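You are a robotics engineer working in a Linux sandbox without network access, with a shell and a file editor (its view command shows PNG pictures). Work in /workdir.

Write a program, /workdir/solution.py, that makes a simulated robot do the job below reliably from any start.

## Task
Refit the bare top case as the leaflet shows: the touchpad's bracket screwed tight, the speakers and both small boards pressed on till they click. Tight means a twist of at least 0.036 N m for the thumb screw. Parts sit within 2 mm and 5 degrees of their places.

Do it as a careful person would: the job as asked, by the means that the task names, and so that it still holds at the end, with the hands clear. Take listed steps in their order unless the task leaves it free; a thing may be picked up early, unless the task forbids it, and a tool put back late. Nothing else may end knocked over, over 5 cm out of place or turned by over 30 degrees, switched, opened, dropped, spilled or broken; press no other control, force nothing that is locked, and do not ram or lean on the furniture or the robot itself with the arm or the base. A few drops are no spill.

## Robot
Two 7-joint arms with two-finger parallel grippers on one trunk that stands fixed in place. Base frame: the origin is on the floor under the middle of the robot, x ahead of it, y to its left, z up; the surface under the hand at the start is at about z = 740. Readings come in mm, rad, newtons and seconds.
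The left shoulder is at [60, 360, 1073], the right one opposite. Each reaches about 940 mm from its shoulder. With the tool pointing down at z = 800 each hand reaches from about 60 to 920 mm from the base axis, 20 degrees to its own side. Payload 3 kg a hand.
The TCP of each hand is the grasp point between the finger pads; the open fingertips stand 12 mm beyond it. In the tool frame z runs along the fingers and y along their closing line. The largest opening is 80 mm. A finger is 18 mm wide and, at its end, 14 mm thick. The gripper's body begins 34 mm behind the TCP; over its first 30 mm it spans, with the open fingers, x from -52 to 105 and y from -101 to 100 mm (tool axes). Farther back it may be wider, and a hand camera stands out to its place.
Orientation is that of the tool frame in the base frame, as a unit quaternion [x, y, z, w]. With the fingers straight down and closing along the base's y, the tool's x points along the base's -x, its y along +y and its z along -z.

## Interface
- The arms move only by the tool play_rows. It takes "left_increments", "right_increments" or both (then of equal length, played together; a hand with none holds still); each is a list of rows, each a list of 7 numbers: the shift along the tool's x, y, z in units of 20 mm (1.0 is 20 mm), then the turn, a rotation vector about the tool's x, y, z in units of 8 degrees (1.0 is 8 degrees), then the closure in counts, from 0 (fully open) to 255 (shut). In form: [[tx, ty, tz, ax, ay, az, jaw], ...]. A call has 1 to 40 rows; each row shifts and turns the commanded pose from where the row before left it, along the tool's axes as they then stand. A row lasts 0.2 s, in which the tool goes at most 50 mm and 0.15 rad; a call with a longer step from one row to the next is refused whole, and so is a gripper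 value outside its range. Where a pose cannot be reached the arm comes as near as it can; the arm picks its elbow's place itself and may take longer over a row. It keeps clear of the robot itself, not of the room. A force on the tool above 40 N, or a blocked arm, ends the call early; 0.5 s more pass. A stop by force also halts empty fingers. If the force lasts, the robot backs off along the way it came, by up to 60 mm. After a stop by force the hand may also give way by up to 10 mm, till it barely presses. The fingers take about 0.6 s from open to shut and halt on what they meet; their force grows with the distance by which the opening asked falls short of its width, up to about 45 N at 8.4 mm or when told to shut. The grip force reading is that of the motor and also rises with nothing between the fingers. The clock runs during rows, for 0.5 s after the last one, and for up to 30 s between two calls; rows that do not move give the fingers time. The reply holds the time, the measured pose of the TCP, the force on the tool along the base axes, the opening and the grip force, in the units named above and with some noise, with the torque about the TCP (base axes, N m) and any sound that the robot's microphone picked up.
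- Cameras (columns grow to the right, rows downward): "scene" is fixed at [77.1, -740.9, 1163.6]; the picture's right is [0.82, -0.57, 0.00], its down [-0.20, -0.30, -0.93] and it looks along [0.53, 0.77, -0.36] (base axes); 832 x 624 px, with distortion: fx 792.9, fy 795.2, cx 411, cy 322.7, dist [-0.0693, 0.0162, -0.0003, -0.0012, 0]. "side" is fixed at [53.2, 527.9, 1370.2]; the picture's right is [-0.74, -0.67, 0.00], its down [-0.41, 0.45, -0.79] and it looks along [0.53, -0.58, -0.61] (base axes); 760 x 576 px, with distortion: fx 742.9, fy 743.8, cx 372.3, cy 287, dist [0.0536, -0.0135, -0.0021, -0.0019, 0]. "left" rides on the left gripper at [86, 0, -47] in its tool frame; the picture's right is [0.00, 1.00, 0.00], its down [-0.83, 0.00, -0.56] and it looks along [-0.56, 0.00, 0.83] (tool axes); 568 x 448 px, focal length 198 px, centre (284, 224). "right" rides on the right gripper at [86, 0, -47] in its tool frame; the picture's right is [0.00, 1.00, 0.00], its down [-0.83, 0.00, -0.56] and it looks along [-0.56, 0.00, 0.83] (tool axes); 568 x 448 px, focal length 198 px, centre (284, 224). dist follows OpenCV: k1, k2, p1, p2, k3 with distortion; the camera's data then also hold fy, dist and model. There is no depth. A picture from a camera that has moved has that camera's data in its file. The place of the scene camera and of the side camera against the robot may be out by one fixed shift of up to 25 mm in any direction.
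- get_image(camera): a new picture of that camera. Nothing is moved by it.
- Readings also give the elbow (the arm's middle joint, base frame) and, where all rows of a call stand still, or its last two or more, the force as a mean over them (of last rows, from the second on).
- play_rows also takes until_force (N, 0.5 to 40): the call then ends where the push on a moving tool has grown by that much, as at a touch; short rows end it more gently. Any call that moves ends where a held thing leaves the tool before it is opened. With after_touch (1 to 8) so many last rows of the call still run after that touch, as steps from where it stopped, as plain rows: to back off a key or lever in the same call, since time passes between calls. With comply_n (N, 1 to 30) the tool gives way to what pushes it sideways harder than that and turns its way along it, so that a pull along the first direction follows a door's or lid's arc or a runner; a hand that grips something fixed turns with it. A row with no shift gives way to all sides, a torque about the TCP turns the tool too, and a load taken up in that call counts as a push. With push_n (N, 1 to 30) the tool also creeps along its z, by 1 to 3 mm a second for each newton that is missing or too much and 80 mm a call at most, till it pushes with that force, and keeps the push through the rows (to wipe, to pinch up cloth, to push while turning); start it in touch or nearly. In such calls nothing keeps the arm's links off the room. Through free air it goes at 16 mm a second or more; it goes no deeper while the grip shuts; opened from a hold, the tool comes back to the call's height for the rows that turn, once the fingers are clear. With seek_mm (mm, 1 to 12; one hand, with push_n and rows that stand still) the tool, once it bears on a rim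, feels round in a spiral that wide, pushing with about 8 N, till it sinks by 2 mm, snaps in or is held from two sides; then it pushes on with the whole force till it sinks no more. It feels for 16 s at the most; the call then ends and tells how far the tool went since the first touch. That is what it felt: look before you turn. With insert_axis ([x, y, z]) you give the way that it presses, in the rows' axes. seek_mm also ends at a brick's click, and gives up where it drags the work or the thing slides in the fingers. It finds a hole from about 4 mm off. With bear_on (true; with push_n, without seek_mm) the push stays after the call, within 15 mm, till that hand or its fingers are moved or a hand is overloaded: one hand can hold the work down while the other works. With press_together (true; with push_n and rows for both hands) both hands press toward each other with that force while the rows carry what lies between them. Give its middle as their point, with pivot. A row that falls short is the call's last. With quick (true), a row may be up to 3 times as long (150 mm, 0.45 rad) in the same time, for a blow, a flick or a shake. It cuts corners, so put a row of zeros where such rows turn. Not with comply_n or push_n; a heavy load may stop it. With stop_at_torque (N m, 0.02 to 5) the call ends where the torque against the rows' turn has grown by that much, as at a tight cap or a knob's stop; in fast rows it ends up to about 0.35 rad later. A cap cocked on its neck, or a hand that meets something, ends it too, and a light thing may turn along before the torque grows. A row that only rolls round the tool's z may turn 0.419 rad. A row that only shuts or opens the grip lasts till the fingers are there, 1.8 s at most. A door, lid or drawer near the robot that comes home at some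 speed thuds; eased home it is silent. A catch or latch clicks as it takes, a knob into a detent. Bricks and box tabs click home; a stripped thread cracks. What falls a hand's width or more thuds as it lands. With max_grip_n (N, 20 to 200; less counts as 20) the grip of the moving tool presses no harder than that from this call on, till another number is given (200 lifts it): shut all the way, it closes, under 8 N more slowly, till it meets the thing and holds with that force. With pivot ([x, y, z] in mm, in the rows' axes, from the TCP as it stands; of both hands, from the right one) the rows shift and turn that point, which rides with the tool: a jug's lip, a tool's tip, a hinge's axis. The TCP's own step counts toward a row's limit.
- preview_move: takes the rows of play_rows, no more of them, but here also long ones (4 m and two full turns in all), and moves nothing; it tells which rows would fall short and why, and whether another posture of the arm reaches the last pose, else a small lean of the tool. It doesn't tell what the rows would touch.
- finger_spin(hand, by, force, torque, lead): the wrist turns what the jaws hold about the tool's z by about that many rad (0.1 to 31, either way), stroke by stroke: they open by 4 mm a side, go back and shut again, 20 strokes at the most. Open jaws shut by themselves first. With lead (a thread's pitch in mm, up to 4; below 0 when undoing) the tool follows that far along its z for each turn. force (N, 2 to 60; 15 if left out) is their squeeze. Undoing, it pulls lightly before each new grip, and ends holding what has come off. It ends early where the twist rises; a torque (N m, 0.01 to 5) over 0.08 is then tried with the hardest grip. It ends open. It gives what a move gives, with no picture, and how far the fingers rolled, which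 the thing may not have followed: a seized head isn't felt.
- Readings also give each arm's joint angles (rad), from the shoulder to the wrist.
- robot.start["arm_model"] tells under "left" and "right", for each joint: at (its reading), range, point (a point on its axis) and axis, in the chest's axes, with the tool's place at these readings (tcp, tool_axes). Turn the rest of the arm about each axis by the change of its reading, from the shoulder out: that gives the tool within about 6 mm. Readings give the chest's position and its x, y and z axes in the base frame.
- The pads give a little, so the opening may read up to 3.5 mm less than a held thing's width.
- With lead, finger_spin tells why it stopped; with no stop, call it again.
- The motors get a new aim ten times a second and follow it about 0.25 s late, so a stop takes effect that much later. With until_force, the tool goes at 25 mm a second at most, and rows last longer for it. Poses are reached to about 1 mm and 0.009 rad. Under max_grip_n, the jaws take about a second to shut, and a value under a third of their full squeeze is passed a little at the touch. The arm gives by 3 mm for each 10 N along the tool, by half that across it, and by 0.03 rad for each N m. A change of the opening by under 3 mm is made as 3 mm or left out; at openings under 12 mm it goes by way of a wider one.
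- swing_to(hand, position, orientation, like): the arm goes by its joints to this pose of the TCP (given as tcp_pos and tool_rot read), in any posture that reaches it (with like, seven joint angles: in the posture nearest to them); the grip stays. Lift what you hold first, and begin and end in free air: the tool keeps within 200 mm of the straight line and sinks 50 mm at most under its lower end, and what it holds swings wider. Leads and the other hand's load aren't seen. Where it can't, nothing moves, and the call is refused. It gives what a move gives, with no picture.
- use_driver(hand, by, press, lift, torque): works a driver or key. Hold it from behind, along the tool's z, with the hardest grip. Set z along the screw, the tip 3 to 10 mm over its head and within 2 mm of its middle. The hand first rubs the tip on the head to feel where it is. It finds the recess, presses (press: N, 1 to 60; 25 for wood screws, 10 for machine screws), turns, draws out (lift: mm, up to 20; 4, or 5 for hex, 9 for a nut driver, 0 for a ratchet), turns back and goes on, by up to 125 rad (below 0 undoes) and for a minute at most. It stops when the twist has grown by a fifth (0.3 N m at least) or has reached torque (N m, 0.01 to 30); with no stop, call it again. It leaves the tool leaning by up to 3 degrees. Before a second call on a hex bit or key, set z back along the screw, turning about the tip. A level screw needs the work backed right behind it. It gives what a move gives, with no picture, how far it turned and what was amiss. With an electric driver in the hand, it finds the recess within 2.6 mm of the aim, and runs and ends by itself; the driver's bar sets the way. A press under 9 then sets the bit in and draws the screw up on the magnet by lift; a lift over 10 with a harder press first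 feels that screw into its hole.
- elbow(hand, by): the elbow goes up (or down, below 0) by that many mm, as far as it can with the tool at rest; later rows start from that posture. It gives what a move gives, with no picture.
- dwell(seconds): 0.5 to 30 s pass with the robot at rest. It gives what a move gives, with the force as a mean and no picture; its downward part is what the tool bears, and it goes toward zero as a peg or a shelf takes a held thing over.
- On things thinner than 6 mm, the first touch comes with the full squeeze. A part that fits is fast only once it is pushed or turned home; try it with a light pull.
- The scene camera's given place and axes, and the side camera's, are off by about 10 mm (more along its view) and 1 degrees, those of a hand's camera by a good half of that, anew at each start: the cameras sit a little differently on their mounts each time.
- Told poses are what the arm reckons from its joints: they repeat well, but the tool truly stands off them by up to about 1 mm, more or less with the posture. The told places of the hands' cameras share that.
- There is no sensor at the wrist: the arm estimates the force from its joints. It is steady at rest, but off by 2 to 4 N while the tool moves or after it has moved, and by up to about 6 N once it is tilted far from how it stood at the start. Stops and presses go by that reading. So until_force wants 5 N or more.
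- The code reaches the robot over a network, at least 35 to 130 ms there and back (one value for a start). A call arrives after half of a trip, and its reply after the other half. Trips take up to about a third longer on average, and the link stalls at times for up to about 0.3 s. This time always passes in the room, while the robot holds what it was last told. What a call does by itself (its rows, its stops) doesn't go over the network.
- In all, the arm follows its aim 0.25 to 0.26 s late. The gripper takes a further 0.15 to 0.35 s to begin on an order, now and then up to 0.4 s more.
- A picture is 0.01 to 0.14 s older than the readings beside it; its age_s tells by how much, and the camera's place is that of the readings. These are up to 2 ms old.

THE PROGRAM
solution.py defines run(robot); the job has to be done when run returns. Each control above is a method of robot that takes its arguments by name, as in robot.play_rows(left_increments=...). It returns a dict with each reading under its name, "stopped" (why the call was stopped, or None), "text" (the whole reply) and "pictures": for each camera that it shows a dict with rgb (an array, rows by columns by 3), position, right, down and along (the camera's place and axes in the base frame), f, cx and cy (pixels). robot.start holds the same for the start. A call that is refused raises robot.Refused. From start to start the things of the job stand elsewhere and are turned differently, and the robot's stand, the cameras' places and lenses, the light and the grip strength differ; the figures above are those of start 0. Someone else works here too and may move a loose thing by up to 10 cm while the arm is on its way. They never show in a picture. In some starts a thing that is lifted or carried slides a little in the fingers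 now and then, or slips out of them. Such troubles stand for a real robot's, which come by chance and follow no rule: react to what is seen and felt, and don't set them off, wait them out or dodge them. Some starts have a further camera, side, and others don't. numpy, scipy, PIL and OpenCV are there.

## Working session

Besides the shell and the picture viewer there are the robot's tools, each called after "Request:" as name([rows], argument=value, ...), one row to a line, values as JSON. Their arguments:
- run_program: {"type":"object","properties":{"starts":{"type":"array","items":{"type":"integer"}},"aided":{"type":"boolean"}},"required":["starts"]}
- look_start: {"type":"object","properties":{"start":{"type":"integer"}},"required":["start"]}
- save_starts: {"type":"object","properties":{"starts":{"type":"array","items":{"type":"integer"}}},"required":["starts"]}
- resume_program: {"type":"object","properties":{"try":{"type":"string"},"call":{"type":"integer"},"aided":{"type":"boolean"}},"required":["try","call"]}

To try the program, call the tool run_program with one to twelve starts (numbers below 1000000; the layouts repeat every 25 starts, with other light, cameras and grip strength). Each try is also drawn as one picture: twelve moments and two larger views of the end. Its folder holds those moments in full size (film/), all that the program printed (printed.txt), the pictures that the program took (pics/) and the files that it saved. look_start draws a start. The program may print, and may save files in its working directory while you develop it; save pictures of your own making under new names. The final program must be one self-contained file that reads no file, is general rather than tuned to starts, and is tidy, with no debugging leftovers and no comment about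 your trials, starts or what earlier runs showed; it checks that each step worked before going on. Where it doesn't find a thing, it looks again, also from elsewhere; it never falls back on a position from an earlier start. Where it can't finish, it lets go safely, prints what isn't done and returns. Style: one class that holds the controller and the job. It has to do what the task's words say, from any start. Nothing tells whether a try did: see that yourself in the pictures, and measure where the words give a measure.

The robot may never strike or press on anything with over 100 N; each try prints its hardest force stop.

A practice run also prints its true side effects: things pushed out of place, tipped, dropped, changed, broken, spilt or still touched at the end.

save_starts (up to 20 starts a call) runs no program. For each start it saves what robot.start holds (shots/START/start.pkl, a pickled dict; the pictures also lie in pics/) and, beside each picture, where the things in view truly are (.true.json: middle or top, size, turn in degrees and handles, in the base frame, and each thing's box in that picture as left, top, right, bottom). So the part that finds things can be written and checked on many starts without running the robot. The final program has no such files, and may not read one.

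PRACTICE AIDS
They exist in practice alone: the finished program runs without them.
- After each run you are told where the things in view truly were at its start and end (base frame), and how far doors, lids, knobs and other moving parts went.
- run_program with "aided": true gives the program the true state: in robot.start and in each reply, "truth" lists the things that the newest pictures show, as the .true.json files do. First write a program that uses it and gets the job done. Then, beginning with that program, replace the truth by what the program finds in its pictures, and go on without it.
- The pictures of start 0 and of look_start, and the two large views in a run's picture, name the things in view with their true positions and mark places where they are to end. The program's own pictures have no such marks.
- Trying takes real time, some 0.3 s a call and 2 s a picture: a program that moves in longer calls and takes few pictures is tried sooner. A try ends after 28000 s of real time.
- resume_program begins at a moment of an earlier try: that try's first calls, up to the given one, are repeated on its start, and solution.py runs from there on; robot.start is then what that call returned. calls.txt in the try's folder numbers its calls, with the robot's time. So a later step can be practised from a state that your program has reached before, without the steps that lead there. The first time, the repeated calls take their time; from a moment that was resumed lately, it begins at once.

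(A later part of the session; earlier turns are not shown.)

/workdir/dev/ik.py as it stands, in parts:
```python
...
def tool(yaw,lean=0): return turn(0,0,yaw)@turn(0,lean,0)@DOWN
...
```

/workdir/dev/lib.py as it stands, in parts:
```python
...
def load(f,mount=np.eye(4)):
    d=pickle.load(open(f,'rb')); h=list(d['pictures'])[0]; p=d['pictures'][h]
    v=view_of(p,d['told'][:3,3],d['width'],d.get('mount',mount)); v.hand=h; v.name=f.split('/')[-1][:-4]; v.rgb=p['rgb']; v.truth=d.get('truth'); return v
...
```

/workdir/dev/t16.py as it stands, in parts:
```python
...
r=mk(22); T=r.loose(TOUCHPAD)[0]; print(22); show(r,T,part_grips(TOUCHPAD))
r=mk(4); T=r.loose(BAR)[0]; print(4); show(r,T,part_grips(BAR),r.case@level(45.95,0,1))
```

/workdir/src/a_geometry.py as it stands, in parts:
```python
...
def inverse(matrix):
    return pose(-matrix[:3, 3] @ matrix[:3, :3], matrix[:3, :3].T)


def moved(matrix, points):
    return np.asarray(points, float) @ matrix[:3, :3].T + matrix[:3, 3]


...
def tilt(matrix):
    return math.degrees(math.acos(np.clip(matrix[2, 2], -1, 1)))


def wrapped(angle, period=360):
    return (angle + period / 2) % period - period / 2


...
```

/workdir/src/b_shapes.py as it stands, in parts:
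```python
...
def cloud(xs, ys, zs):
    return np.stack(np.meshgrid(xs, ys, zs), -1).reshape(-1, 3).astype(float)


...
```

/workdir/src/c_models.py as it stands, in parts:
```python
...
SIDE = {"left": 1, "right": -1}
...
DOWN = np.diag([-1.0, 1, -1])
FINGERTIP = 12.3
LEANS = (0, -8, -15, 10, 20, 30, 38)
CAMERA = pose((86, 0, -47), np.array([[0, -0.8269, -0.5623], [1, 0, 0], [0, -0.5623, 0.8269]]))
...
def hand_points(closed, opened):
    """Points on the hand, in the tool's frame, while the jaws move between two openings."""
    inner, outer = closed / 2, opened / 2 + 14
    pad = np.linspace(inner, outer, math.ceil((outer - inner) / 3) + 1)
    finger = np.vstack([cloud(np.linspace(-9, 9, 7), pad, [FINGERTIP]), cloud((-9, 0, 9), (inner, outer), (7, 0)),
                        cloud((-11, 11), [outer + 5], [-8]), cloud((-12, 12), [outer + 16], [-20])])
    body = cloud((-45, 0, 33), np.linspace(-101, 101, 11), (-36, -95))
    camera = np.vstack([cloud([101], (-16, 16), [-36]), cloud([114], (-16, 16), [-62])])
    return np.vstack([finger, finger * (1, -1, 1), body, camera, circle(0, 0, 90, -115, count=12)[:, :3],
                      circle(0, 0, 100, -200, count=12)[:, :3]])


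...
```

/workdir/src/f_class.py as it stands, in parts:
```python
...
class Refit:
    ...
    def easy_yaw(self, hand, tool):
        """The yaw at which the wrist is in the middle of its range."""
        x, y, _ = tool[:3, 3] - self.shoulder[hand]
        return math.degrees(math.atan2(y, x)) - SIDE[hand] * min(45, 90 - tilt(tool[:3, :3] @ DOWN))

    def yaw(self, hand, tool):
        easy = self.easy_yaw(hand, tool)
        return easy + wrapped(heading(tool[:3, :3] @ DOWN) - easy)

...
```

```bash
cd /workdir; sed -n 371,720p src/f_class.py; cat dev/lib.py dev/t15.py dev/t16.py
```

```text
        for _ in range(count):
            swings = np.array([self.yaw(hand, tool) for tool in tools]) - self.yaw(hand, self.aim[hand])
            best = np.argmin(costs + np.abs(swings) / 80)
            self.travel(hand, tools[best])
            views.append(self.look(hand))
            angles = np.degrees(np.arccos(np.clip(rays @ rays[best] / distances / distances[best], -1, 1)))
            costs = costs + np.maximum(45 - angles, 0) / 5
        return hand, views

    def confirm(self, thing, view):
        """Refine a thing's pose with one more view, and make sure that it still lies there."""
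        others = [other for other in self.things if other is not thing]
        spread = screw_spread(thing.pose) if thing.form is SCREW else (2, 2, 2, 2, 2, 2)
        found, _ = fit(thing.form, thing.pose, thing.views + [view], spread, (3, 2, 1.5, 1.5), others)
        if apart(found, thing.pose) > 3 or fit(thing.form, found, [view], [0.2] * 6, (1.5, 1.5), others)[1] < 0.3:
            raise RuntimeError("it has been moved")
        thing.pose = found

    def head_height(self, hand, hole):
        """How high a screw's head stands over the case's floor at a hole; infinite if none does."""
        _, views = self.close_views(hand, (self.case @ hole)[:3, 3], 2)
        self.refit_case(views)
        found, support = best_of(fit(SCREW_HEAD, raised(self.case @ hole, lift), views, (0.5, 0.5, 1, 0.1, 0.1, 0.1), (2, 1.5, 1.5))
                                 for lift in (-3, -2, -1, 0, 1))
        return (inverse(self.case) @ found)[2, 3] if support > 0.4 else np.inf

    def refit_case(self, views):
        """Measure the case anew; what is fitted to it goes along."""
        found, support = fit(CASE, self.case, views, (1.5, 1.5, 0.6, 0.02, 0.02, 0.3), (4, 3, 2, 1.5, 1.5), self.things)
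        if support < 0.45:
            raise RuntimeError("the case is not where it was")
        for thing in self.things:
            if thing.done:
                thing.pose = found @ inverse(self.case) @ thing.pose
        self.case = found

    def refit_grip(self, view):
        """Measure how the held thing sits in the fingers, where it may have slid."""
        thing, tool = self.held, self.told(self.held.hand)
        guess, axes = tool @ inverse(thing.grip.tool), np.abs(thing.grip.tool[:3, :3])
        fits = []
        for shift, angle, reaches in ((0.3, 0.3, (1.5, 1.5)), (3, 5, (8, 6, 4, 3, 2, 1.5, 1.5))):
            spread = np.r_[axes @ (shift, 0.1, shift), axes @ (0.2, angle, 0.2)]
            fits.append(fit(thing.form, guess, [view], spread, reaches))
        slid = fits[1][1] > fits[0][1] + 0.1
        if max(fits[0][1], fits[1][1]) < 0.3 or slid and thing.form is SCREW:
            raise RuntimeError("it has slid in the fingers")
        thing.pose = fits[int(slid)][0]
        thing.grip.tool = inverse(thing.pose) @ tool

    def look(self, hand):
        picture = self.robot.get_image(camera=hand)["pictures"][hand]
        return view_of(picture, self.told(hand)[:3, 3], self.width(hand), self.mount.get(hand, np.eye(4)))

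    # ------------------------------------------------------------ planning

    def floors(self):
        """What a screw may rest on."""
        return [Record(pose=self.case, form=GROUND)] + [thing for thing in self.things if thing.done and thing.kind is BRACKET]

    def obstacles(self, but=None):
        """All that a hand may run into, the ground first."""
        leaflet = self.leaflet or Record(pose=self.case @ level(150, 0, BENCH), form=UNSEEN_LEAFLET_ROOM)
        fixed = [Record(pose=self.case, form=GROUND), Record(pose=self.case, form=FIXTURES), leaflet]
        return fixed + [thing for thing in self.things if thing is not but and thing is not self.held]

    def easy_yaw(self, hand, tool):
        """The yaw at which the wrist is in the middle of its range."""
        x, y, _ = tool[:3, 3] - self.shoulder[hand]
        return math.degrees(math.atan2(y, x)) - SIDE[hand] * min(45, 90 - tilt(tool[:3, :3] @ DOWN))

    def yaw(self, hand, tool):
        easy = self.easy_yaw(hand, tool)
        return easy + wrapped(heading(tool[:3, :3] @ DOWN) - easy)

    def stretch(self, hand, tool):
        """How far the wrist is from the shoulder."""
        to_wrist = tool[:3, 3] - 207 * tool[:3, 2] - self.shoulder[hand]
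        along = to_wrist @ tool[:3, 2]
        return math.hypot(along, np.linalg.norm(to_wrist - along * tool[:3, 2]) - 88)

    def strain(self, hand, tool):
        """How awkward a pose is for an arm; infinite if it is out of reach."""
        twist, stretch = abs(self.yaw(hand, tool) - self.easy_yaw(hand, tool)), self.stretch(hand, tool)
        if twist > 152 or stretch > 707:
            return np.inf
        return twist / 200 + max(0, twist - 110) / 20 + max(0, stretch - 680) / 10 + tilt(tool[:3, :3] @ DOWN) / 8

    def within_reach(self, hand, tool):
        """A pose drawn toward the shoulder until the arm reaches it and the hand is clear of the room."""
        inward = (self.shoulder[hand] - tool[:3, 3]) * (1, 1, 0)
        tools = [shifted(tool, share * inward) for share in np.arange(0, 0.4, 0.02)]
        return tools[np.argmin(self.effort(hand, tools, (WIDE, WIDE), self.obstacles(), 20) + 0.3 * np.arange(len(tools)))]

    def effort(self, hand, tools, jaws, obstacles, margin=6):
        """The cost of each tool pose, by its strain and by the room that the jaws have between two openings."""
        costs = np.array([self.strain(hand, tool) for tool in tools])
        able = np.isfinite(costs)
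        if able.any():
            gaps = clearance(obstacles, carried(np.array(tools)[able], hand_points(*jaws)))
            costs[able] += np.where(gaps > margin / 6, np.maximum(margin - gaps, 0) / 2, np.inf)
        return costs

    def plan(self, thing, grips, targets=None):
        """The easiest hand and grip that take a thing to one of the targets (poses with costs), or None."""
        best, obstacles = None, self.obstacles(thing)
        for hand in SIDE:
            tools = [thing.pose @ each.spin @ each.tool for each in grips]
            costs = self.effort(hand, tools, (grips[0].width, grips[0].opening), obstacles)
            costs += np.array([each.cost for each in grips]) + (hand != thing.hand)
            for index in np.argsort(costs)[:40]:
                if costs[index] < (best.cost if best else np.inf):
                    target, cost = (None, 0) if targets is None else self.best_target(hand, grips[index], targets, obstacles)
                    if costs[index] + cost < (best.cost if best else np.inf):
                        best = Record(hand=hand, grip=grips[index], target=target, cost=costs[index] + cost)
        return best

    def best_target(self, hand, grasp, targets, obstacles):
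        if not targets:
            return None, np.inf
        costs = self.effort(hand, [target @ grasp.tool for target, _ in targets], (grasp.width, grasp.opening), obstacles)
        costs += [cost for _, cost in targets]
        return targets[costs.argmin()][0], costs.min()

    # ------------------------------------------------------------ taking and leaving

    def pick(self, thing, plan):
        hand, grasp = plan.hand, Record(**vars(plan.grip))
        if thing.hand != hand:
            thing.hand, thing.views = self.close_views(hand, thing.pose[:3, 3], 2)
        self.opening[hand] = grasp.opening
        self.travel(hand, raised(thing.pose @ grasp.spin @ grasp.tool, HOVER))
        self.confirm(thing, self.look(hand))
        goal = thing.pose @ grasp.spin @ grasp.tool
        self.come_down(hand, goal @ level(grasp.entry, 0, 0))
        if grasp.entry:
            self.move(hand, self.aim[hand] @ level(-grasp.entry - 0.7, 0, 0), speed=1)
        else:
            grasp.tool = grasp.tool @ nudge(six_of(inverse(goal) @ self.told(hand)) * (1, 0, 1, 0, 1, 0))
        self.jaws(hand, 0)
        if not self.holds(hand, grasp):
            raise RuntimeError("the fingers have missed it")
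        self.held, thing.grip = thing, grasp
        thing.angle = posture(thing.pose) if thing.form is SCREW else UPRIGHT
        self.lift(hand)

    def come_down(self, hand, goal):
        """Lower open fingers to a pose, making sure that nothing is in their way."""
        self.settle(hand, raised(goal, 10))
        for _ in range(2):
            rest = self.told(hand)[2, 3] - goal[2, 3]
            if rest > 0.6:
                self.feel(hand, (0, 0, -rest))
        if self.told(hand)[2, 3] - goal[2, 3] > 1.5:
            raise RuntimeError("the fingers have met something")

    def lift(self, hand):
        """Raise the held thing, unless something holds it fast."""
        if self.feel(hand, (0, 0, 12), 15, speed=4):
            self.release()
            raise RuntimeError("it is held fast")
        self.move(hand, raised(self.aim[hand], HOVER - 12), speed=12)

    def line_up(self, seat):
        """Bring the held thing just over its seat, by what the camera shows of both."""
        thing, hand = self.held, self.held.hand
        for height, approach in ((HOVER, self.travel), (thing.kind.depth + 3, partial(self.move, speed=8))):
            approach(hand, raised(self.case @ seat @ thing.grip.tool, height))
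            view = self.look(hand)
            self.refit_grip(view)
            self.refit_case([view])
        self.settle(hand, raised(self.case @ seat @ thing.grip.tool, height), np.abs(thing.form.solids[:, 3]).max())

    def height_over(self, seat):
        return (self.told(self.held.hand) @ inverse(self.held.grip.tool))[2, 3] - (self.case @ seat)[2, 3]

    def set_down(self, target):
        hand, goal = self.held.hand, target @ self.held.grip.tool
        self.travel(hand, raised(goal, HOVER))
        self.move(hand, raised(goal, 6), speed=10)
        self.feel(hand, (0, 0, -11), speed=1.5)
        self.release()

    def put_down(self):
        """Set the held thing on the free strip, or else right below the hand."""
        thing, hand = self.held, self.held.hand
        target, cost = self.best_target(hand, thing.grip, self.free_places(thing, thing.angle), self.obstacles())
        if cost < np.inf:
            return self.set_down(target)
        self.feel(hand, (0, 0, self.case[2, 3] + BENCH - self.told(hand)[2, 3]))
        self.release()

    def release(self):
        thing, hand, self.held = self.held, self.held.hand, None
        thing.pose = self.told(hand) @ inverse(thing.grip.tool)
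        self.jaws(hand, thing.grip.opening)
        self.withdraw(hand)

    def withdraw(self, hand):
        self.resume(hand)
        self.move(hand, raised(self.aim[hand], HOVER), speed=10)

    def let_go(self):
        """Leave both hands empty and above the work."""
        for hand in SIDE if self.case is not None else ():
            is_low = self.told(hand)[2, 3] < self.case[2, 3] + 32
            if self.held and self.held.hand == hand:
                if is_low:
                    self.lift(hand)
                self.put_down()
            elif is_low:
                self.jaws(hand, min(max(self.opening[hand], self.width(hand) + 7), WIDE))
                self.withdraw(hand)

    # ------------------------------------------------------------ moving

    def parking(self, hand):
        return pose((400, 430 * SIDE[hand], 980), pointing(-20 * SIDE[hand]))

    def is_parked(self, hand):
        return apart(self.aim[hand], self.parking(hand)) < 20

    def travel(self, hand, goal):
        """Take a hand to a pose, with the other one out of its way."""
        if not self.is_parked(OTHER[hand]):
            self.cross(OTHER[hand], self.parking(OTHER[hand]))
        self.cross(hand, goal)

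    def cross(self, hand, goal):
        """Take a hand to a pose by the lowest way that is clear."""
        start, obstacles = self.aim[hand], self.obstacles()
        points = hand_points(*sorted((self.width(hand), max(self.opening[hand], self.width(hand)))))
        laden = self.held and self.held.hand == hand
        if laden:
            points = np.vstack([points, moved(inverse(self.held.grip.tool), underside(self.held.form))])
        routes = [[start, goal]]
        for back, height in product((0, 90), (50, 70, 100, 150, 200)):
            a, b = (raised(end, max(0, self.case[2, 3] + height - end[2, 3])) for end in (start, goal))
            routes.append([start, a, shifted(a, (-back, 0, 0)), shifted(b, (-back, 0, 0)), b, goal])
        wanted, tried = min(20, clearance(obstacles, carried([start, goal], points)).min() - 1), []
        for route in routes:
            tools = [tool for a, b in zip(route, route[1:]) for tool in self.path(hand, a, b, 15)]
            tried.append((route, clearance(obstacles, carried(tools, points)).min()))
            if tried[-1][1] >= wanted:
                break
        route, _ = best_of(tried)
        self.move(hand, *[b for a, b in zip(route, route[1:]) if not np.allclose(a, b)], goal, speed=30 if laden else 45)
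        self.resume(hand)

    def path(self, hand, start, goal, speed):
        """Poses from one to another, a row apart, that keep the wrist within its range and end gently."""
        ends = []
        for tool in (start, goal):
            yaw = self.yaw(hand, tool)
            ends.append(np.r_[tool[:3, 3], yaw, six_of(pose(rotation=turn(0, 0, -yaw) @ tool[:3, :3] @ DOWN))[3:]])
        change = ends[1] - ends[0]
        rows = max(np.linalg.norm(change[:3]) / speed, np.linalg.norm(change[3:]) / 7.8)
        count = math.ceil(rows - 0.3)
        shares = np.minimum(np.arange(1, count + 2) / (count + 0.3), 1)
        return [pose(at[:3], turn(0, 0, at[3]) @ turn(*at[4:]) @ DOWN) for at in ends[0] + np.outer(shares, change)]

    def move(self, hand, *goals, speed=45, **options):
        tools = [tool for a, b in zip((self.aim[hand], *goals), goals) for tool in self.path(hand, a, b, speed)]
        if self.play(hand, [(tool, self.opening[hand]) for tool in tools], **options) and not options:
            raise RuntimeError(f"the {hand} arm was stopped: {self.reading['stopped']}")

    def settle(self, hand, goal, lever=0):
        """Go to a pose and correct what the arm falls short; with a lever, also its turn about the vertical."""
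        self.move(hand, goal, speed=10)
        for _ in range(5):
            told = self.told(hand)
            shift, swing = goal[:3, 3] - told[:3, 3], (lever > 0) * heading(goal @ inverse(told))
            if np.linalg.norm(shift * (1, 1, 0.4)) < 0.22 and lever * math.radians(abs(swing)) < 0.3:
                break
            aim = self.aim[hand]
            self.move(hand, pose(aim[:3, 3] + 0.7 * shift, turn(0, 0, 0.7 * swing) @ aim[:3, :3]), speed=10)

    def feel(self, hand, shift, force=6, speed=2.5):
        """Shift a hand until the force on it has grown by so much; tells whether it did."""
        start, direction = self.aim[hand], np.divide(shift, np.linalg.norm(shift))
        self.move(hand, shifted(start, shift), speed=speed, until_force=force)
        if self.reading["stopped"]:
            self.aim[hand] = shifted(start, direction * (direction @ (self.told(hand) - start)[:3, 3]))
        return bool(self.reading["stopped"])

    def push(self, hand, force, **options):
        self.play(hand, [(self.aim[hand], self.opening[hand])] * 8, push_n=force, insert_axis=list(-self.aim[hand][2, :3]), **options)
        self.aim[hand] = pose(self.told(hand)[:3, 3], self.aim[hand][:3, :3])

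    def jaws(self, hand, opening):
        self.play(hand, [(self.aim[hand], opening)] * 3)

    def resume(self, hand):
        """Go on from where a hand is, if that is clearly not where it was sent."""
        aim, told = self.aim[hand], self.told(hand)
        error = six_of(inverse(aim) @ told)
        if np.linalg.norm(error[3:]) > 1.5:
            self.aim[hand] = told
        elif np.linalg.norm(error[:3]) > 1.5:
            self.aim[hand] = pose(told[:3, 3], aim[:3, :3])

    def play(self, hand, steps, **options):
        """Play a row for each pose and opening; tells whether the robot stopped early."""
        for first in range(0, len(steps), 40):
            rows, aim = [], self.aim[hand]
            for tool, opening in steps[first:first + 40]:
                step = six_of(inverse(aim) @ tool) / (20, 20, 20, 8, 8, 8)
                rows.append(step.round(6).tolist() + [round(255 * (1 - opening / WIDE))])
                aim = tool
            self.note(self.robot.play_rows(**{f"{hand}_increments": rows}, **options))
            self.aim[hand], self.opening[hand] = self.told(hand) if self.reading["stopped"] else aim, opening
            self.check_load()
            if self.reading["stopped"]:
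                return True
        return False

    def check_load(self):
        thing = self.held
        if thing and not self.holds(thing.hand, thing.grip):
            below = self.told(thing.hand) @ inverse(thing.grip.tool)
            self.held, thing.pose = None, level(*below[:2, 3], self.case[2, 3], heading(below))
            raise RuntimeError("it has slipped out of the fingers")

    def note(self, reading):
        self.reading = reading
        self.clicks += reading["text"].count("snap")

    def holds(self, hand, grasp):
        return 0.75 * grasp.width - 1 < self.width(hand) < grasp.width + 2.5

    def width(self, hand):
        return self.reading[f"{hand}_grip_width"]

    def told(self, hand):
        return pose(self.reading[f"{hand}_tcp_pos"], Rotation.from_quat(self.reading[f"{hand}_tool_rot"]).as_matrix())


def run(robot):
    Refit(robot).run()
import pickle,glob,json,sys,time,os
for f in ('a_geometry','b_shapes','c_models','d_vision','e_grips','f_class'): exec(open(f'/workdir/src/{f}.py').read())
np.set_printoptions(suppress=True,linewidth=200,precision=2)
def load(f,mount=np.eye(4)):
    d=pickle.load(open(f,'rb')); h=list(d['pictures'])[0]; p=d['pictures'][h]
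    v=view_of(p,d['told'][:3,3],d['width'],d.get('mount',mount)); v.hand=h; v.name=f.split('/')[-1][:-4]; v.rgb=p['rgb']; v.truth=d.get('truth'); return v
def things(s):
    L={}
    for f in sorted(glob.glob(f'/workdir/shots/{s%25}/pics/*.true.json')):
        for x in json.load(open(f))['things']: L[x['name'],tuple(x['centre'])]=x
    return list(L.values())
def casec(s):
    b=[x for x in things(s) if x['name']=='steel bracket'][0]['centre']; return level(b[0]+45,b[1]-250,752.)
def overlay(v,form,T,s=4,m=12,blockers=(),txt=''):
    P,u,n=visible(v,form,inverse(v.camera)@T,blockers)
    if len(u)<3: return np.zeros((0,0,3),np.uint8)
    a=np.clip(u.min(0)-m,0,[567,447]).astype(int); b=np.clip(u.max(0)+m,0,[567,447]).astype(int)
    if s<0: s=max(1,min(8,int(-s/max(b-a))))
    im=cv2.resize(v.rgb[a[1]:b[1],a[0]:b[0],::-1],None,fx=s,fy=s,interpolation=cv2.INTER_CUBIC)
    for q in u-a: cv2.circle(im,(int(round((q[0]+.5)*s-.5)),int(round((q[1]+.5)*s-.5))),1,(0,255,255),-1)
    im=im[::-1,::-1].copy(); cv2.putText(im,txt or v.name,(3,14),0,0.5,(0,0,255),1); return im
def tile(ims,out='/workdir/pics/a.png',W=1990):
    rows=[];cur=[];w=0
    for i in ims:
        if i.size==0: continue
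        i=i[:,:W]
        if w+i.shape[1]>W: rows.append(cur);cur=[];w=0
        cur.append(i);w+=i.shape[1]
    rows.append(cur); R=[]
    for r in rows:
        H=max(i.shape[0] for i in r); x=np.hstack([cv2.copyMakeBorder(i,0,H-i.shape[0],0,0,0) for i in r]); R.append(cv2.copyMakeBorder(x,0,2,0,W-x.shape[1],0))
    cv2.imwrite(out,np.vstack(R))
from t11 import *
def mk(s):
    st=pickle.load(open(f'/workdir/shots/{s}/start.pkl','rb')); r=Refit(Record(start=st)); r.case=casec(s); TT=things(s)
    for t in TT:
        if t['name'] in N:
            k=N[t['name']]; r.add(k,level(*t['centre'][:2],t['foot_top_z'][0] if not t['tilt'] else t['centre'][2]-7.5,t['yaw']+90))
        if t['name']=='thumb screw':
            a={45:46}.get(t['tilt'],t['tilt']); g=surface(r.floors(),np.array(t['centre'][:2],float))
            r.add(THUMB_SCREW,level(*t['centre'][:2],g+SCREW_HEIGHT[a],t['yaw'])@tipped(a))
    r.leaflet=Record(pose=r.case@level(185,0,BENCH),form=LEAFLET_ROOM)
    return r
def d(r,p,T):
    if not p: return 'NONE'
    G=T.pose@p.grip.spin@p.grip.tool
    return f"{p.hand[0]}{p.cost:.0f}/L{tilt(G[:3,:3]@DOWN):.0f}"
def go(r,part,seat):
    o=''
    for _ in range(3):
        p=r.plan(part,part_grips(part.kind),[(r.case@seat,0)])
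        if p: part.pose=r.case@seat; part.done=True; return o+d(r,p,part)
        p=r.plan(part,part_grips(part.kind),r.free_places(part,0)); o+='>'+d(r,p,part)+'>'
        if not p: return o
        part.pose=p.target
    return o+'FAIL'
def aside(r,sc):
    a=posture(sc.pose)
    if a in(90,180) and (p:=r.plan(sc,shank_grips(a))): o='H'+d(r,p,sc); sc.pose=r.free_places(sc,0)[0][0]; return o
    if a==46 and (p:=r.plan(sc,head_grips(a,True),r.free_places(sc,0))): o='U'+d(r,p,sc); sc.pose=p.target; return o
    p=r.plan(sc,head_grips(a),r.free_places(sc,a)); o='A'+d(r,p,sc)
    sc.pose=p.target if p else r.free_places(sc,a)[0][0]
    return o
if __name__=='__main__':
  for s in map(int,sys.argv[1:]):
    r=mk(s); o=[]; t0=time.time()
    for sc in r.loose(THUMB_SCREW):
        x,y=(inverse(r.case)@sc.pose)[:2,3]
        if -105<x<5 and abs(y)<89: o.append(aside(r,sc))
    for n,k,seat in STEPS_BEFORE_SCREWS: o.append(n[:2]+':'+go(r,r.part_for(k,level(*seat)),level(*seat)))
    for h in HOLES:
        hole=level(*h,SCREW_STARTED); sc=r.screw_for(hole); t='S:'
        for _ in range(4):
            p=posture(sc.pose)==0 and r.plan(sc,driving_grips(),[(r.case@hole,0)])
            if p: t+=d(r,p,sc); break
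            t+=aside(r,sc)+'>'
        else: t+='FAIL'
        sc.pose=r.case@hole; sc.done=True; o.append(t)
    for n,k,seat in STEPS_AFTER_SCREWS: o.append(n[:3]+':'+go(r,r.part_for(k,level(*seat)),level(*seat)))
    print(s,' '.join(o),round(time.time()-t0),flush=True)
from t15 import *
def show(r,T,grips,at=None):
    out=[]
    for h in SIDE:
        for g in grips:
            G=(T.pose@g.spin if at is None else at)@g.tool; P=carried([G],hand_points(g.width,g.opening))
            gaps=[clearance([o],P)[0] for o in r.obstacles(T)]
            out.append((max(r.stretch(h,G)-707,0)+max(abs(r.yaw(h,G)-r.easy_yaw(h,G))-152,0)+max(1-min(gaps),0),h,round(r.stretch(h,G)),round(r.yaw(h,G)-r.easy_yaw(h,G)),round(r.yaw(h,G)),round(six_of(pose(rotation=turn(0,0,-r.yaw(h,G))@G[:3,:3]@DOWN))[4]),np.round(gaps[:3]+[min(gaps[3:])],1)))
    for o in sorted(out,key=lambda o:o[0])[:4]: print('   ',round(o[0],1),*o[1:])
def sc(r,x,y): return min(r.loose(THUMB_SCREW),key=lambda t:apart(t.pose,r.case@level(x,y,0)))
for s,x,y in((16,145,-293),(16,86,-174),(4,99,-398),(18,-76,-115),(1,-65,33)):
    r=mk(s); T=sc(r,x,y); print(s,x,y); show(r,T,head_grips(posture(T.pose)))
r=mk(22); T=r.loose(TOUCHPAD)[0]; print(22); show(r,T,part_grips(TOUCHPAD))
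r=mk(4); T=r.loose(BAR)[0]; print(4); show(r,T,part_grips(BAR),r.case@level(45.95,0,1))
```

```bash
cd /workdir; df -h . | tail -1; du -sh runs; ls runs; ls runs/008_start13 | head -30; ls runs/008_start13/pics | head; head -20 runs/008_start13/calls.txt; cat dev/mk7.py dev/ik.py; free -g
```

```text
/dev/vda        252G  2.2G   79G   3% /
568M	runs
002_start1
004_start25
005_start25
006_start25
007_start1
007_start10
007_start11
007_start15
007_start18
007_start21
007_start4
007_start8
008_start13
009_start13
010_start13
011_start13
012_start10
012_start13
012_start8
013_start13
bar0.pkl
bar0.png
bar1.pkl
bar1.png
bar2.pkl
bar2.png
bar3.pkl
bar3.png
br0.pkl
br0.png
br1.pkl
br1.png
br2.pkl
br2.png
br3.pkl
br3.png
calls.txt
film
film.png
log.txt
pad0.pkl
pad0.png
pad1.pkl
pad1.png
pad2.pkl
pad2.png
pad3.pkl
pad3.png
pics
port0.pkl
000_left.json
000_left.png
000_right.json
000_right.png
000_scene.json
000_scene.png
000_side.json
000_side.png
008_left.json
008_left.png
1 1.6 s play_rows
2 4.2 s play_rows
3 5.8 s play_rows
4 7.0 s play_rows
5 8.2 s play_rows
6 9.8 s play_rows
7 9.9 s get_image
8 11.7 s play_rows
9 13.1 s play_rows
10 15.5 s play_rows
11 16.9 s play_rows
12 18.1 s play_rows
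13 19.3 s play_rows
14 19.4 s get_image
15 21.0 s play_rows
16 21.1 s get_image
17 22.6 s play_rows
18 24.0 s play_rows
19 24.1 s get_image
20 24.2 s get_image
import pickle,re
cal=pickle.load(open('cal.pkl','rb')); C={k:[round(float(x),3) for x in v[:6]] for k,v in cal.items()}
lib=open('lib.py').read(); lib=lib[lib.index('np.set_print'):lib.index('def things')]
t7=open('t7.py').read(); t7=t7[t7.index('SCREW='):t7.index("if __name__")]
open('../solution.py','w').write(''.join(open(f'../src/{f}.py').read() for f in('a_geometry','b_shapes','d_vision'))+open('core.py').read()+lib+t7+open('e7.py').read()%repr(C))
from lib import *
st=pickle.load(open('/workdir/shots/0/start.pkl','rb')); AM=st['arm_model']
DOWN=np.diag([-1.,1,-1])
def tool(yaw,lean=0): return turn(0,0,yaw)@turn(0,lean,0)@DOWN
def fk(h,q):
    m=AM[h]; T=np.eye(4); pts=[]
    for j,a in zip([dict(at=a,point=p,axis=x) for a,p,x in zip(m['at'],m['point'],m['axis'])],q):
        R=turn(*np.degrees(a-j['at'])*np.array(j['axis'])); p=np.array(j['point']); pts.append(moved(T,p)); T=T@pose(p-R@p,R)
    return pose((0,0,1073))@T@pose(m['tcp'],np.array(m['tool_axes']).T),np.array(pts)+(0,0,1073)
def ik(h,T,q0):
    lo,hi=np.array(AM[h]['range']).T; mid=(lo+hi)/2
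    r=least_squares(lambda q:np.r_[six_of(inverse(T)@fk(h,q)[0])*(1,1,1,3,3,3),.3*((q-mid)/(hi-lo)*2)**2,.3*(q-q0)],np.clip(q0,lo+.01,hi-.01),bounds=(lo,hi),max_nfev=40)
    return r.x,np.abs(r.fun[:6]).max()
if __name__=='__main__':
  h='right'; q0=np.array(st['right_joint angles'])
  for P in ((420,0,860),(550,0,860)):
   for yaw,roll in [(y,r) for y in (-90,-135,-45) for r in (0,90,45)]:
    q=q0; A=fk(h,q0)[0]; worst=0
    B=pose(P,tool(yaw,90)@turn(0,0,-roll)); d=six_of(inverse(A)@B)
    for u in np.linspace(0,1,15):
        T=pose(A[:3,3]+u*(B[:3,3]-A[:3,3]),A[:3,:3]@turn(*(u*d[3:]))); q,e=ik(h,T,q); worst=max(worst,e)
    print(P,yaw,roll,B[:3,0].round(1),q,round(worst,1),fk(h,q)[1][[3,4,6]].round().tolist())
               total        used        free      shared  buff/cache   available
Mem:               3           0           3           0           0           3
Swap:              0           0           0
```

```bash
cd /workdir/dev; python -c "
import pickle
st=pickle.load(open('/workdir/shots/0/start.pkl','rb'))
for h in ('left','right'):
    m=st['arm_model'][h]; print(h,m['range'],m['axis'],m['point'])
print(st.keys())
"; cat t11.py | head -20; cat ../runs/013_start13/log.txt | head -40
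```

```text
left [[-2.86234, 2.86234], [-1.72788, 1.72788], [-2.86234, 2.86234], [0.10472, 3.03687], [-2.86234, 2.86234], [-0.57596, 3.12414], [-3.64774, 2.07694]] [[0.0, 0.0, -1.0], [0.4088, 0.9126, 0.0], [0.0518, -0.0232, -0.9984], [0.4833, 0.8754, 0.0047], [-0.7533, 0.4132, 0.5117], [0.481, 0.8767, 0.0002], [0.0004, -0.0004, 1.0]] [[60.0, 360.0, 0.0], [60.0, 360.0, 0.0], [43.6, 367.3, 315.5], [115.7, 327.5, 320.2], [441.8, 148.1, 194.6], [441.8, 148.1, 194.6], [518.9, 105.9, 87.5]]
right [[-2.86234, 2.86234], [-1.72788, 1.72788], [-2.86234, 2.86234], [0.10472, 3.03687], [-2.86234, 2.86234], [-0.57596, 3.12414], [-3.64774, 2.07694]] [[0.0, 0.0, 1.0], [0.0347, 0.9994, 0.0], [-0.0339, 0.0012, 0.9994], [0.0305, 0.9995, -0.0001], [0.7422, -0.0227, -0.6698], [0.0306, 0.9995, 0.0], [-0.0001, 0.0, -1.0]] [[60.0, -360.0, 0.0], [60.0, -360.0, 0.0], [49.3, -359.6, 315.8], [131.7, -362.1, 318.6], [471.9, -372.5, 122.7], [471.9, -372.5, 122.7], [559.9, -375.2, 15.7]]
dict_keys(['stopped', 'text', 't', 'left_tcp_pos', 'left_tool_rot', 'left_ft_force', 'left_ft_torque', 'left_grip_width', 'left_gripper_force', 'left_joint angles', 'left_elbow', 'right_tcp_pos', 'right_tool_rot', 'right_ft_force', 'right_ft_torque', 'right_grip_width', 'right_gripper_force', 'right_joint angles', 'right_elbow', 'chest position', 'chest axes', 'pictures', 'arm_model'])
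from lib import *
cal=pickle.load(open('cal.pkl','rb'))
N={'touchpad':TOUCHPAD,'steel bracket':BRACKET,'speaker':SPEAKER,'power button board':POWER_BOARD,'port board':PORT_BOARD,'keyboard support bar':BAR}
def views(s): return [load(f'/workdir/runs/007_start{s}/{n}_{h}.pkl',nudge(cal[s,h][:6])) for h in('left','right') for n in('S','K0','K1','K3')]
if __name__=='__main__':
  for s in map(int,sys.argv[1:]):
    vs=views(s); C=casec(s); area=(C[0,3]-250,C[0,3]+200,C[1,3]-440,C[1,3]+440); t0=time.time(); o=f'{s}: '
    for n,k in N.items():
        F=find_parts(k,vs,area,752); TT=[t for t in things(s) if t['name']==n]; used=[]
        for t in TT:
            g=[f for f in F if np.linalg.norm(f[0][:2,3]-t['centre'][:2])<8]; used+=g
            o+=f"{n[:4]} {g[0][1]:.2f} d{np.linalg.norm(g[0][0][:2,3]-t['centre'][:2]):.1f} y{wrapped(heading(g[0][0])-t['yaw']-90,180 if k.symmetric else 360):.0f} " if g else f'{n[:4]} MISS '
        o+='/%.2f | '%max([f[1] for f in F if not any(f is u for u in used)]+[0])
    L=[fit(LEAFLET,g,vs,(9,9,1,.1,.1,3),(8,6,4,2,1.5)) for g in search(LEAFLET,(740,0),vs,(C[0,3]+145,C[0,3]+280,C[1,3]-200,C[1,3]+200),range(-20,21),3,8)]; T,sup=best_of(L)
    print(o,'leaf',moved(inverse(C)@T,(96.5,0,0)).round(),round(heading(T)),round(sup,2),round(time.time()-t0))
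start      r 65.2 [556.5 -84.8 775.8] yaw -0.5 e [0. 0. 0.] [0. 0. 0.] F [2.0, -2.7, 0.5] T [0.41, 0.2, -0.02] w 8.4 30.3 right joints allow a turn about the tool's z of: [2.269, -4.887] | stopped in row 4 (right hand): the force on the tool changed by as much as was asked; the commanded pose now lies on the row's line, as far along as the tool got
go         r 66.2 [557.1 -84.5 778.5] yaw -0.5 e [ 0.6  0.3 -1.3] [-0.1  0.1 -0. ] F [0.9, -1.8, -2.4] T [0.33, 0.15, -0.06] w 8.4 29.9 right joints allow a turn about the tool's z of: [2.269, -4.887]
x          r 68.6 [558.3 -83.1 777.2] yaw 45.5 e [-1.2  1.4 -1.1] [0.  0.3 0.5] F [-3.9, -2.6, -1.7] T [0.42, 0.04, -0.01] w 8.4 30.5 right joints allow a turn about the tool's z of: [2.967, -4.014]
x          r 69.6 [558.6 -83.3 778.5] yaw 45.5 e [-1.9  2.3 -0.7] [0.1 0.4 0.5] F [-5.6, 0.2, -2.3] T [0.49, 0.08, 0.0] w 8.4 30.2 right joints allow a turn about the tool's z of: [2.967, -4.014]
x          r 70.6 [558.5 -83.7 777.6] yaw 45.7 e [-0.8  0.6 -0.7] [0.  0.  0.2] F [-8.1, 1.6, -2.1] T [0.39, 0.13, 0.03] w 8.4 30.0 right joints allow a turn about the tool's z of: [2.967, -4.014]
x          r 71.6 [558.5 -83.6 778.5] yaw 45.6 e [-1.6  1.3 -0.4] [-0.   0.1  0.1] F [-7.5, 1.8, -2.8] T [0.35, 0.28, 0.08] w 8.4 30.0 right joints allow a turn about the tool's z of: [2.967, -4.014]
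x          r 72.6 [558.6 -83.8 778.3] yaw 45.6 e [-2.3  1.8 -0.4] [0.  0.3 0.1] F [-10.8, 2.4, -2.3] T [0.35, 0.27, 0.06] w 8.1 30.3 right joints allow a turn about the tool's z of: [2.967, -4.014]
x          r 73.6 [558.6 -84.1 778.2] yaw 45.6 e [-3.   2.1 -0.5] [0.  0.3 0.1] F [-11.6, 4.4, -2.3] T [0.34, 0.29, 0.06] w 8.1 29.9 right joints allow a turn about the tool's z of: [2.967, -4.014]
x          r 75.2 [558.2 -83.8 775.7] yaw 45.8 e [-0.4  0.3  3.5] [-0.1 -0.1  0.2] F [-0.9, -2.9, -0.7] T [0.37, 0.05, 0.04] w 8.4 30.5 right joints allow a turn about the tool's z of: [2.967, -4.014] | stopped in row 5 (right hand): the force on the tool changed by as much as was asked; the commanded pose now lies on the row's line, as far along as the tool got
x          r 78.3 [558.5 -85.8 775.9] yaw -44.9 e [ 0.3 -2.   1. ] [0.1 0.2 0.1] F [-2.5, -3.8, 6.4] T [0.0, 0.24, -0.03] w 8.4 30.5 right joints allow a turn about the tool's z of: [1.396, -5.585]
TRY 1 0 2.6 at [1.3 0.7] z -0.1 after [ 1.6 -1.3] 0.1 [-2.5, -3.8, 6.4] []
x          r 79.8 [558.4 -85.  776.9] yaw -44.7 e [-0.1  0.8 -3. ] [-0.1 -0.1  0.3] F [0.9, -2.6, -2.2] T [0.03, 0.13, -0.01] w 8.4 30.0 right joints allow a turn about the tool's z of: [1.396, -5.585]
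   PULL a 1.0 False 8.4 [0.9, -2.6, -2.2] None
x          r 83.4 [558.9 -83.6 779.2] yaw 44.7 e [0.  0.9 0.9] [ 0.1 -0.3 -0.3] F [0.5, -0.9, -0.8] T [0.2, 0.12, 0.0] w 0.0 21.1 right joints allow a turn about the tool's z of: [2.967, -4.014] | stopped in row 14 (right hand): the held thing left the tool; the commanded pose is now the measured one
x          r 84.4 [559.4 -84.7 778. ] yaw 44.7 e [ 0.5 -0.4 -0.5] [0. 0. 0.] F [0.4, -0.7, -0.7] T [0.14, 0.11, 0.0] w 0.0 20.9 right joints allow a turn about the tool's z of: [2.967, -4.014]
x          r 86.1 [558.5 -84.7 779.1] yaw 44.7 e [ 0.  -0.5  0.4] [0. 0. 0.] F [0.4, -0.9, -1.2] T [0.23, 0.07, -0.02] w 0.0 20.5 right joints allow a turn about the tool's z of: [2.967, -4.014]
x          r 87.9 [559.5 -84.1 777.7] yaw 44.7 e [ 0.7 -0.1 -0.4] [0. 0. 0.] F [-0.3, -0.9, -1.0] T [0.15, -0.06, -0.02] w 0.0 21.1 right joints allow a turn about the tool's z of: [2.967, -4.014]
x          r 88.9 [558.8 -84.3 777.9] yaw 44.7 e [ 0.5  0.  -0.7] [0. 0. 0.] F [0.4, -0.7, -1.1] T [0.1, 0.1, 0.02] w 0.0 21.1 right joints allow a turn about the tool's z of: [2.967, -4.014]
x          r 90.7 [558.4 -83.9 773.2] yaw 44.7 e [0.1 0.4 0.6] [0. 0. 0.] F [0.6, -0.3, -0.1] T [0.08, 0.05, -0.07] w 0.0 21.2 right joints allow a turn about the tool's z of: [2.967, -4.014]
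x          r 93.9 [559.  -84.5 771.4] yaw -45.2 e [ 0.6 -0.6 -1. ] [ 0.2 -0.2 -0.2] F [-1.0, -1.2, -0.1] T [0.22, -0.13, -0.13] w 0.0 21.1 right joints allow a turn about the tool's z of: [1.396, -5.585]
TRY 1 0 2.0 at [1.5 0.6] z -2.6 after [2.1 0. ] -4.4 [-1.0, -1.2, -0.1] []
x          r 95.3 [558.9 -84.5 775.4] yaw -45.0 e [-0.1  0.   0. ] [-0.1  0.1  0.1] F [-0.6, 0.3, -0.6] T [0.14, 0.0, -0.02] w 0.0 20.4 right joints allow a turn about the tool's z of: [1.396, -5.585]
   PULL a 4.0 False 0.0 [-0.6, 0.3, -0.6] None
x          r 98.7 [558.3 -84.1 778. ] yaw 45.0 e [-0.1  0.4 -0.3] [-0.2  0.5  0. ] F [1.7, -1.1, -0.3] T [0.14, 0.17, -0.01] w 0.0 20.3 right joints allow a turn about the tool's z of: [2.967, -4.014]
x          r 99.7 [558.6 -85.  777.8] yaw 45.0 e [ 0.1 -0.2 -0.7] [-0.2  0.5  0. ] F [1.7, -0.3, -0.5] T [0.05, 0.17, -0.02] w 0.0 21.1 right joints allow a turn about the tool's z of: [2.967, -4.014]
x          r 100.7 [558.3 -83.8 778.9] yaw 45.0 e [-0.   0.6 -0. ] [-0.2  0.5  0. ] F [1.5, -0.9, -1.3] T [0.16, 0.18, 0.03] w 0.0 20.7 right joints allow a turn about the tool's z of: [2.967, -4.014]
x          r 101.7 [558.8 -84.8 777.9] yaw 45.0 e [ 0.4  0.2 -0.6] [-0.2  0.5  0. ] F [1.6, -0.9, -1.2] T [0.2, 0.28, -0.02] w 0.0 20.5 right joints allow a turn about the tool's z of: [2.967, -4.014]
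x          r 102.7 [558.8 -84.8 777.9] yaw 45.0 e [ 0.7 -0.1 -0.9] [-0.2  0.5  0. ] F [1.6, -0.7, -1.3] T [0.19, 0.28, -0.02] w 0.0 20.5 right joints allow a turn about the tool's z of: [2.967, -4.014]
x          r 103.8 [558.3 -84.  778.9] yaw 45.0 e [ 0.5  0.5 -0.2] [-0.2  0.5  0. ] F [1.5, -0.5, -0.9] T [0.23, 0.24, -0.02] w 0.0 21.0 right joints allow a turn about the tool's z of: [2.967, -4.014]
x          r 105.6 [558.4 -84.5 772.8] yaw 45.0 e [ 0.6  0.  -0.3] [-0.2  0.5  0. ] F [0.8, -0.1, -1.1] T [0.16, 0.08, 0.08] w 0.0 21.4 right joints allow a turn about the tool's z of: [2.967, -4.014]
x          r 108.8 [558.1 -84.6 771.7] yaw -44.9 e [-0.3 -0.1 -0.3] [ 0.2 -0.3  0.1] F [-0.5, -1.7, 0.3] T [0.23, -0.01, -0.01] w 0.0 20.7 right joints allow a turn about the tool's z of: [1.396, -5.585]
TRY 1 0 1.5 at [1.5 0. ] z -3.0 after [ 1.2 -0.1] -4.1 [-0.5, -1.7, 0.3] []
x          r 110.2 [557.7 -84.1 775.6] yaw -44.9 e [-0.4  0.5 -0.1] [0. 0. 0.] F [-1.2, -1.4, -0.8] T [0.23, -0.07, 0.0] w 0.0 20.8 right joints allow a turn about the tool's z of: [1.396, -5.585]
   PULL a 3.9 False 0.0 [-1.2, -1.4, -0.8] None
x          r 113.5 [557.8 -83.7 778.2] yaw 45.2 e [-0.2  0.8 -0.1] [-0.   0.1  0.2] F [1.4, -0.4, -1.9] T [0.19, 0.28, -0.07] w 0.0 21.1 right joints allow a turn about the tool's z of: [2.967, -4.014]
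x          r 114.5 [558.2 -84.8 778.3] yaw 45.0 e [ 0.   0.3 -0.1] [-0.   0.1  0. ] F [1.2, 0.0, -2.1] T [0.14, 0.25, -0.05] w 0.0 21.2 right joints allow a turn about the tool's z of: [2.967, -4.014]
x          r 115.5 [558.2 -84.8 778.3] yaw 45.0 e [ 0.2  0.1 -0.1] [-0.   0.1  0. ] F [1.2, 0.1, -2.1] T [0.13, 0.24, -0.05] w 0.0 20.8 right joints allow a turn about the tool's z of: [2.967, -4.014]
x          r 116.5 [558.2 -84.8 778.3] yaw 45.0 e [ 0.4 -0.1 -0.1] [-0.   0.1  0. ] F [1.0, 0.1, -2.2] T [0.13, 0.22, -0.05] w 0.0 20.7 right joints allow a turn about the tool's z of: [2.967, -4.014]
x          r 117.6 [557.  -84.1 778.1] yaw 45.0 e [-0.7  0.3 -0.3] [-0.   0.1  0. ] F [1.6, -0.3, -1.4] T [0.16, 0.25, -0.06] w 0.0 20.8 right joints allow a turn about the tool's z of: [2.967, -4.014]
x          r 118.6 [558.1 -84.9 778.2] yaw 45.0 e [-0.4 -0.2 -0.3] [-0.   0.1  0. ] F [0.8, 0.0, -2.2] T [0.1, 0.17, -0.07] w 0.0 20.7 right joints allow a turn about the tool's z of: [2.967, -4.014]
```

```bash
cd /workdir && python - <<'E'
import re
p='src/c_models.py'; s=open(p).read()
s=s.replace("body = cloud((-45, 0, 33)","body = cloud((-35, 0, 35)")
s=s.replace("LEANS = (0, -8, -15, 10, 20, 30, 38)","LEANS = (0, -8, -15, -20, 10, 20, 25, 30, 38)")
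open(p,'w').write(s)
p='src/f_class.py'; s=open(p).read()
a=s.index("    def stretch(self"); b=s.index("    def within_reach")
s=s[:a]+'''    def wrist(self, hand, tool):
        """How far the wrist is from the shoulder, and how far it is twisted from the middle of its range."""
        x, y, z = moved(inverse(tool), self.shoulder[hand]) + (0, 0, 207)
        return math.hypot(z, math.hypot(x, y) - 88), abs(wrapped(math.degrees(math.atan2(y, x)) + 45 * SIDE[hand]))

    def strain(self, hand, tool):
        """How awkward a pose is for an arm; infinite if it is out of reach."""
        stretch, twist = self.wrist(hand, tool)
        if stretch > 713 or twist > 157:
            return np.inf
        return twist / 200 + max(0, twist - 110) / 20 + max(0, stretch - 680) / 10 + tilt(tool[:3, :3] @ DOWN) / 8

'''+s[b:]
open(p,'w').write(s)
p='dev/t16.py'; s=open(p).read()
s=s.replace("max(r.stretch(h,G)-707,0)+max(abs(r.yaw(h,G)-r.easy_yaw(h,G))-152,0)","max(r.wrist(h,G)[0]-713,0)+max(r.wrist(h,G)[1]-157,0)").replace("round(r.stretch(h,G)),","np.round(r.wrist(h,G)),")
open(p,'w').write(s)
E
cd dev; python t16.py
```

```text
16 145 -293
    0 right [707.  95.] 111 165 38 [ 2.8  9.  22.5 29.3]
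    0 right [708.  96.] 111 165 38 [ 4.3 11.4 20.9 30.9]
    0 right [710. 122.] 126 180 30 [ 2.9 20.6 39.9 22.6]
    0 right [712. 122.] 126 180 30 [ 5.9 23.6 40.  25.6]
16 86 -174
    0 right [698. 157.] -177 -114 38 [ 7.3  2.7 25.5 17.8]
    0 right [712.   5.] -12 51 -20 [ 8.9  2.1 25.8 18.3]
    0.1 right [698. 157.] -177 -114 38 [ 4.9  0.9 26.1 15.4]
    0.1 right [706.  23.] -27 36 -20 [ 8.1  0.9 32.   6.3]
4 99 -398
    8.8 right [709.  99.] -93 -53 -15 [-7.8 16.1 40.  10.3]
    9.7 right [718. 114.] -108 -68 -15 [-3.2  8.3 40.  10.3]
    10.8 right [714.  18.] 12 52 -15 [-8.7 14.6 40.  40. ]
    11.3 right [705.   2.] -3 37 -15 [-10.3  16.8  40.   34. ]
18 -76 -115
    1.1 left [566. 109.] 102 14 -15 [ 2.6 -0.1 40.  40. ]
    1.1 right [440.  62.] -59 14 -15 [ 2.6 -0.1 40.  40. ]
    1.2 left [607.  99.] 102 14 10 [ 2.6 -0.2 40.  40. ]
    1.2 right [511.  58.] -60 14 10 [ 2.6 -0.2 40.  40. ]
1 -65 33
    5.6 left [602. 147.] -148 -226 -8 [-4.6 -1.4 40.  32.7]
    5.6 right [586.  59.] 55 134 -8 [-4.6 -1.4 40.  32.7]
    5.6 left [610.  33.] 32 -46 10 [-4.6 -1.3 40.  35.6]
    5.6 right [587. 120.] -125 -46 10 [-4.6 -1.3 40.  35.6]
22
    0 left [705.  11.] 17 -50 -20 [21.  14.6  6.9 40. ]
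    0 right [708. 156.] 147 220 38 [21.  14.6 23.3 40. ]
    1.6 left [715.  55.] -73 -140 38 [21.  14.6 23.3 40. ]
    3.5 left [716.  13.] 17 -50 -15 [21.  14.6  2.1 40. ]
4
    0 right [712. 143.] -157 -90 30 [ 5.8 16.  38.  40. ]
    0 right [709. 139.] -157 -90 38 [ 5.8 16.  34.9 40. ]
    0 right [712.  33.] 24 90 -20 [ 5.8 16.  38.  40. ]
    0 right [712. 147.] -156 -90 20 [ 5.8 16.  38.  40. ]
```

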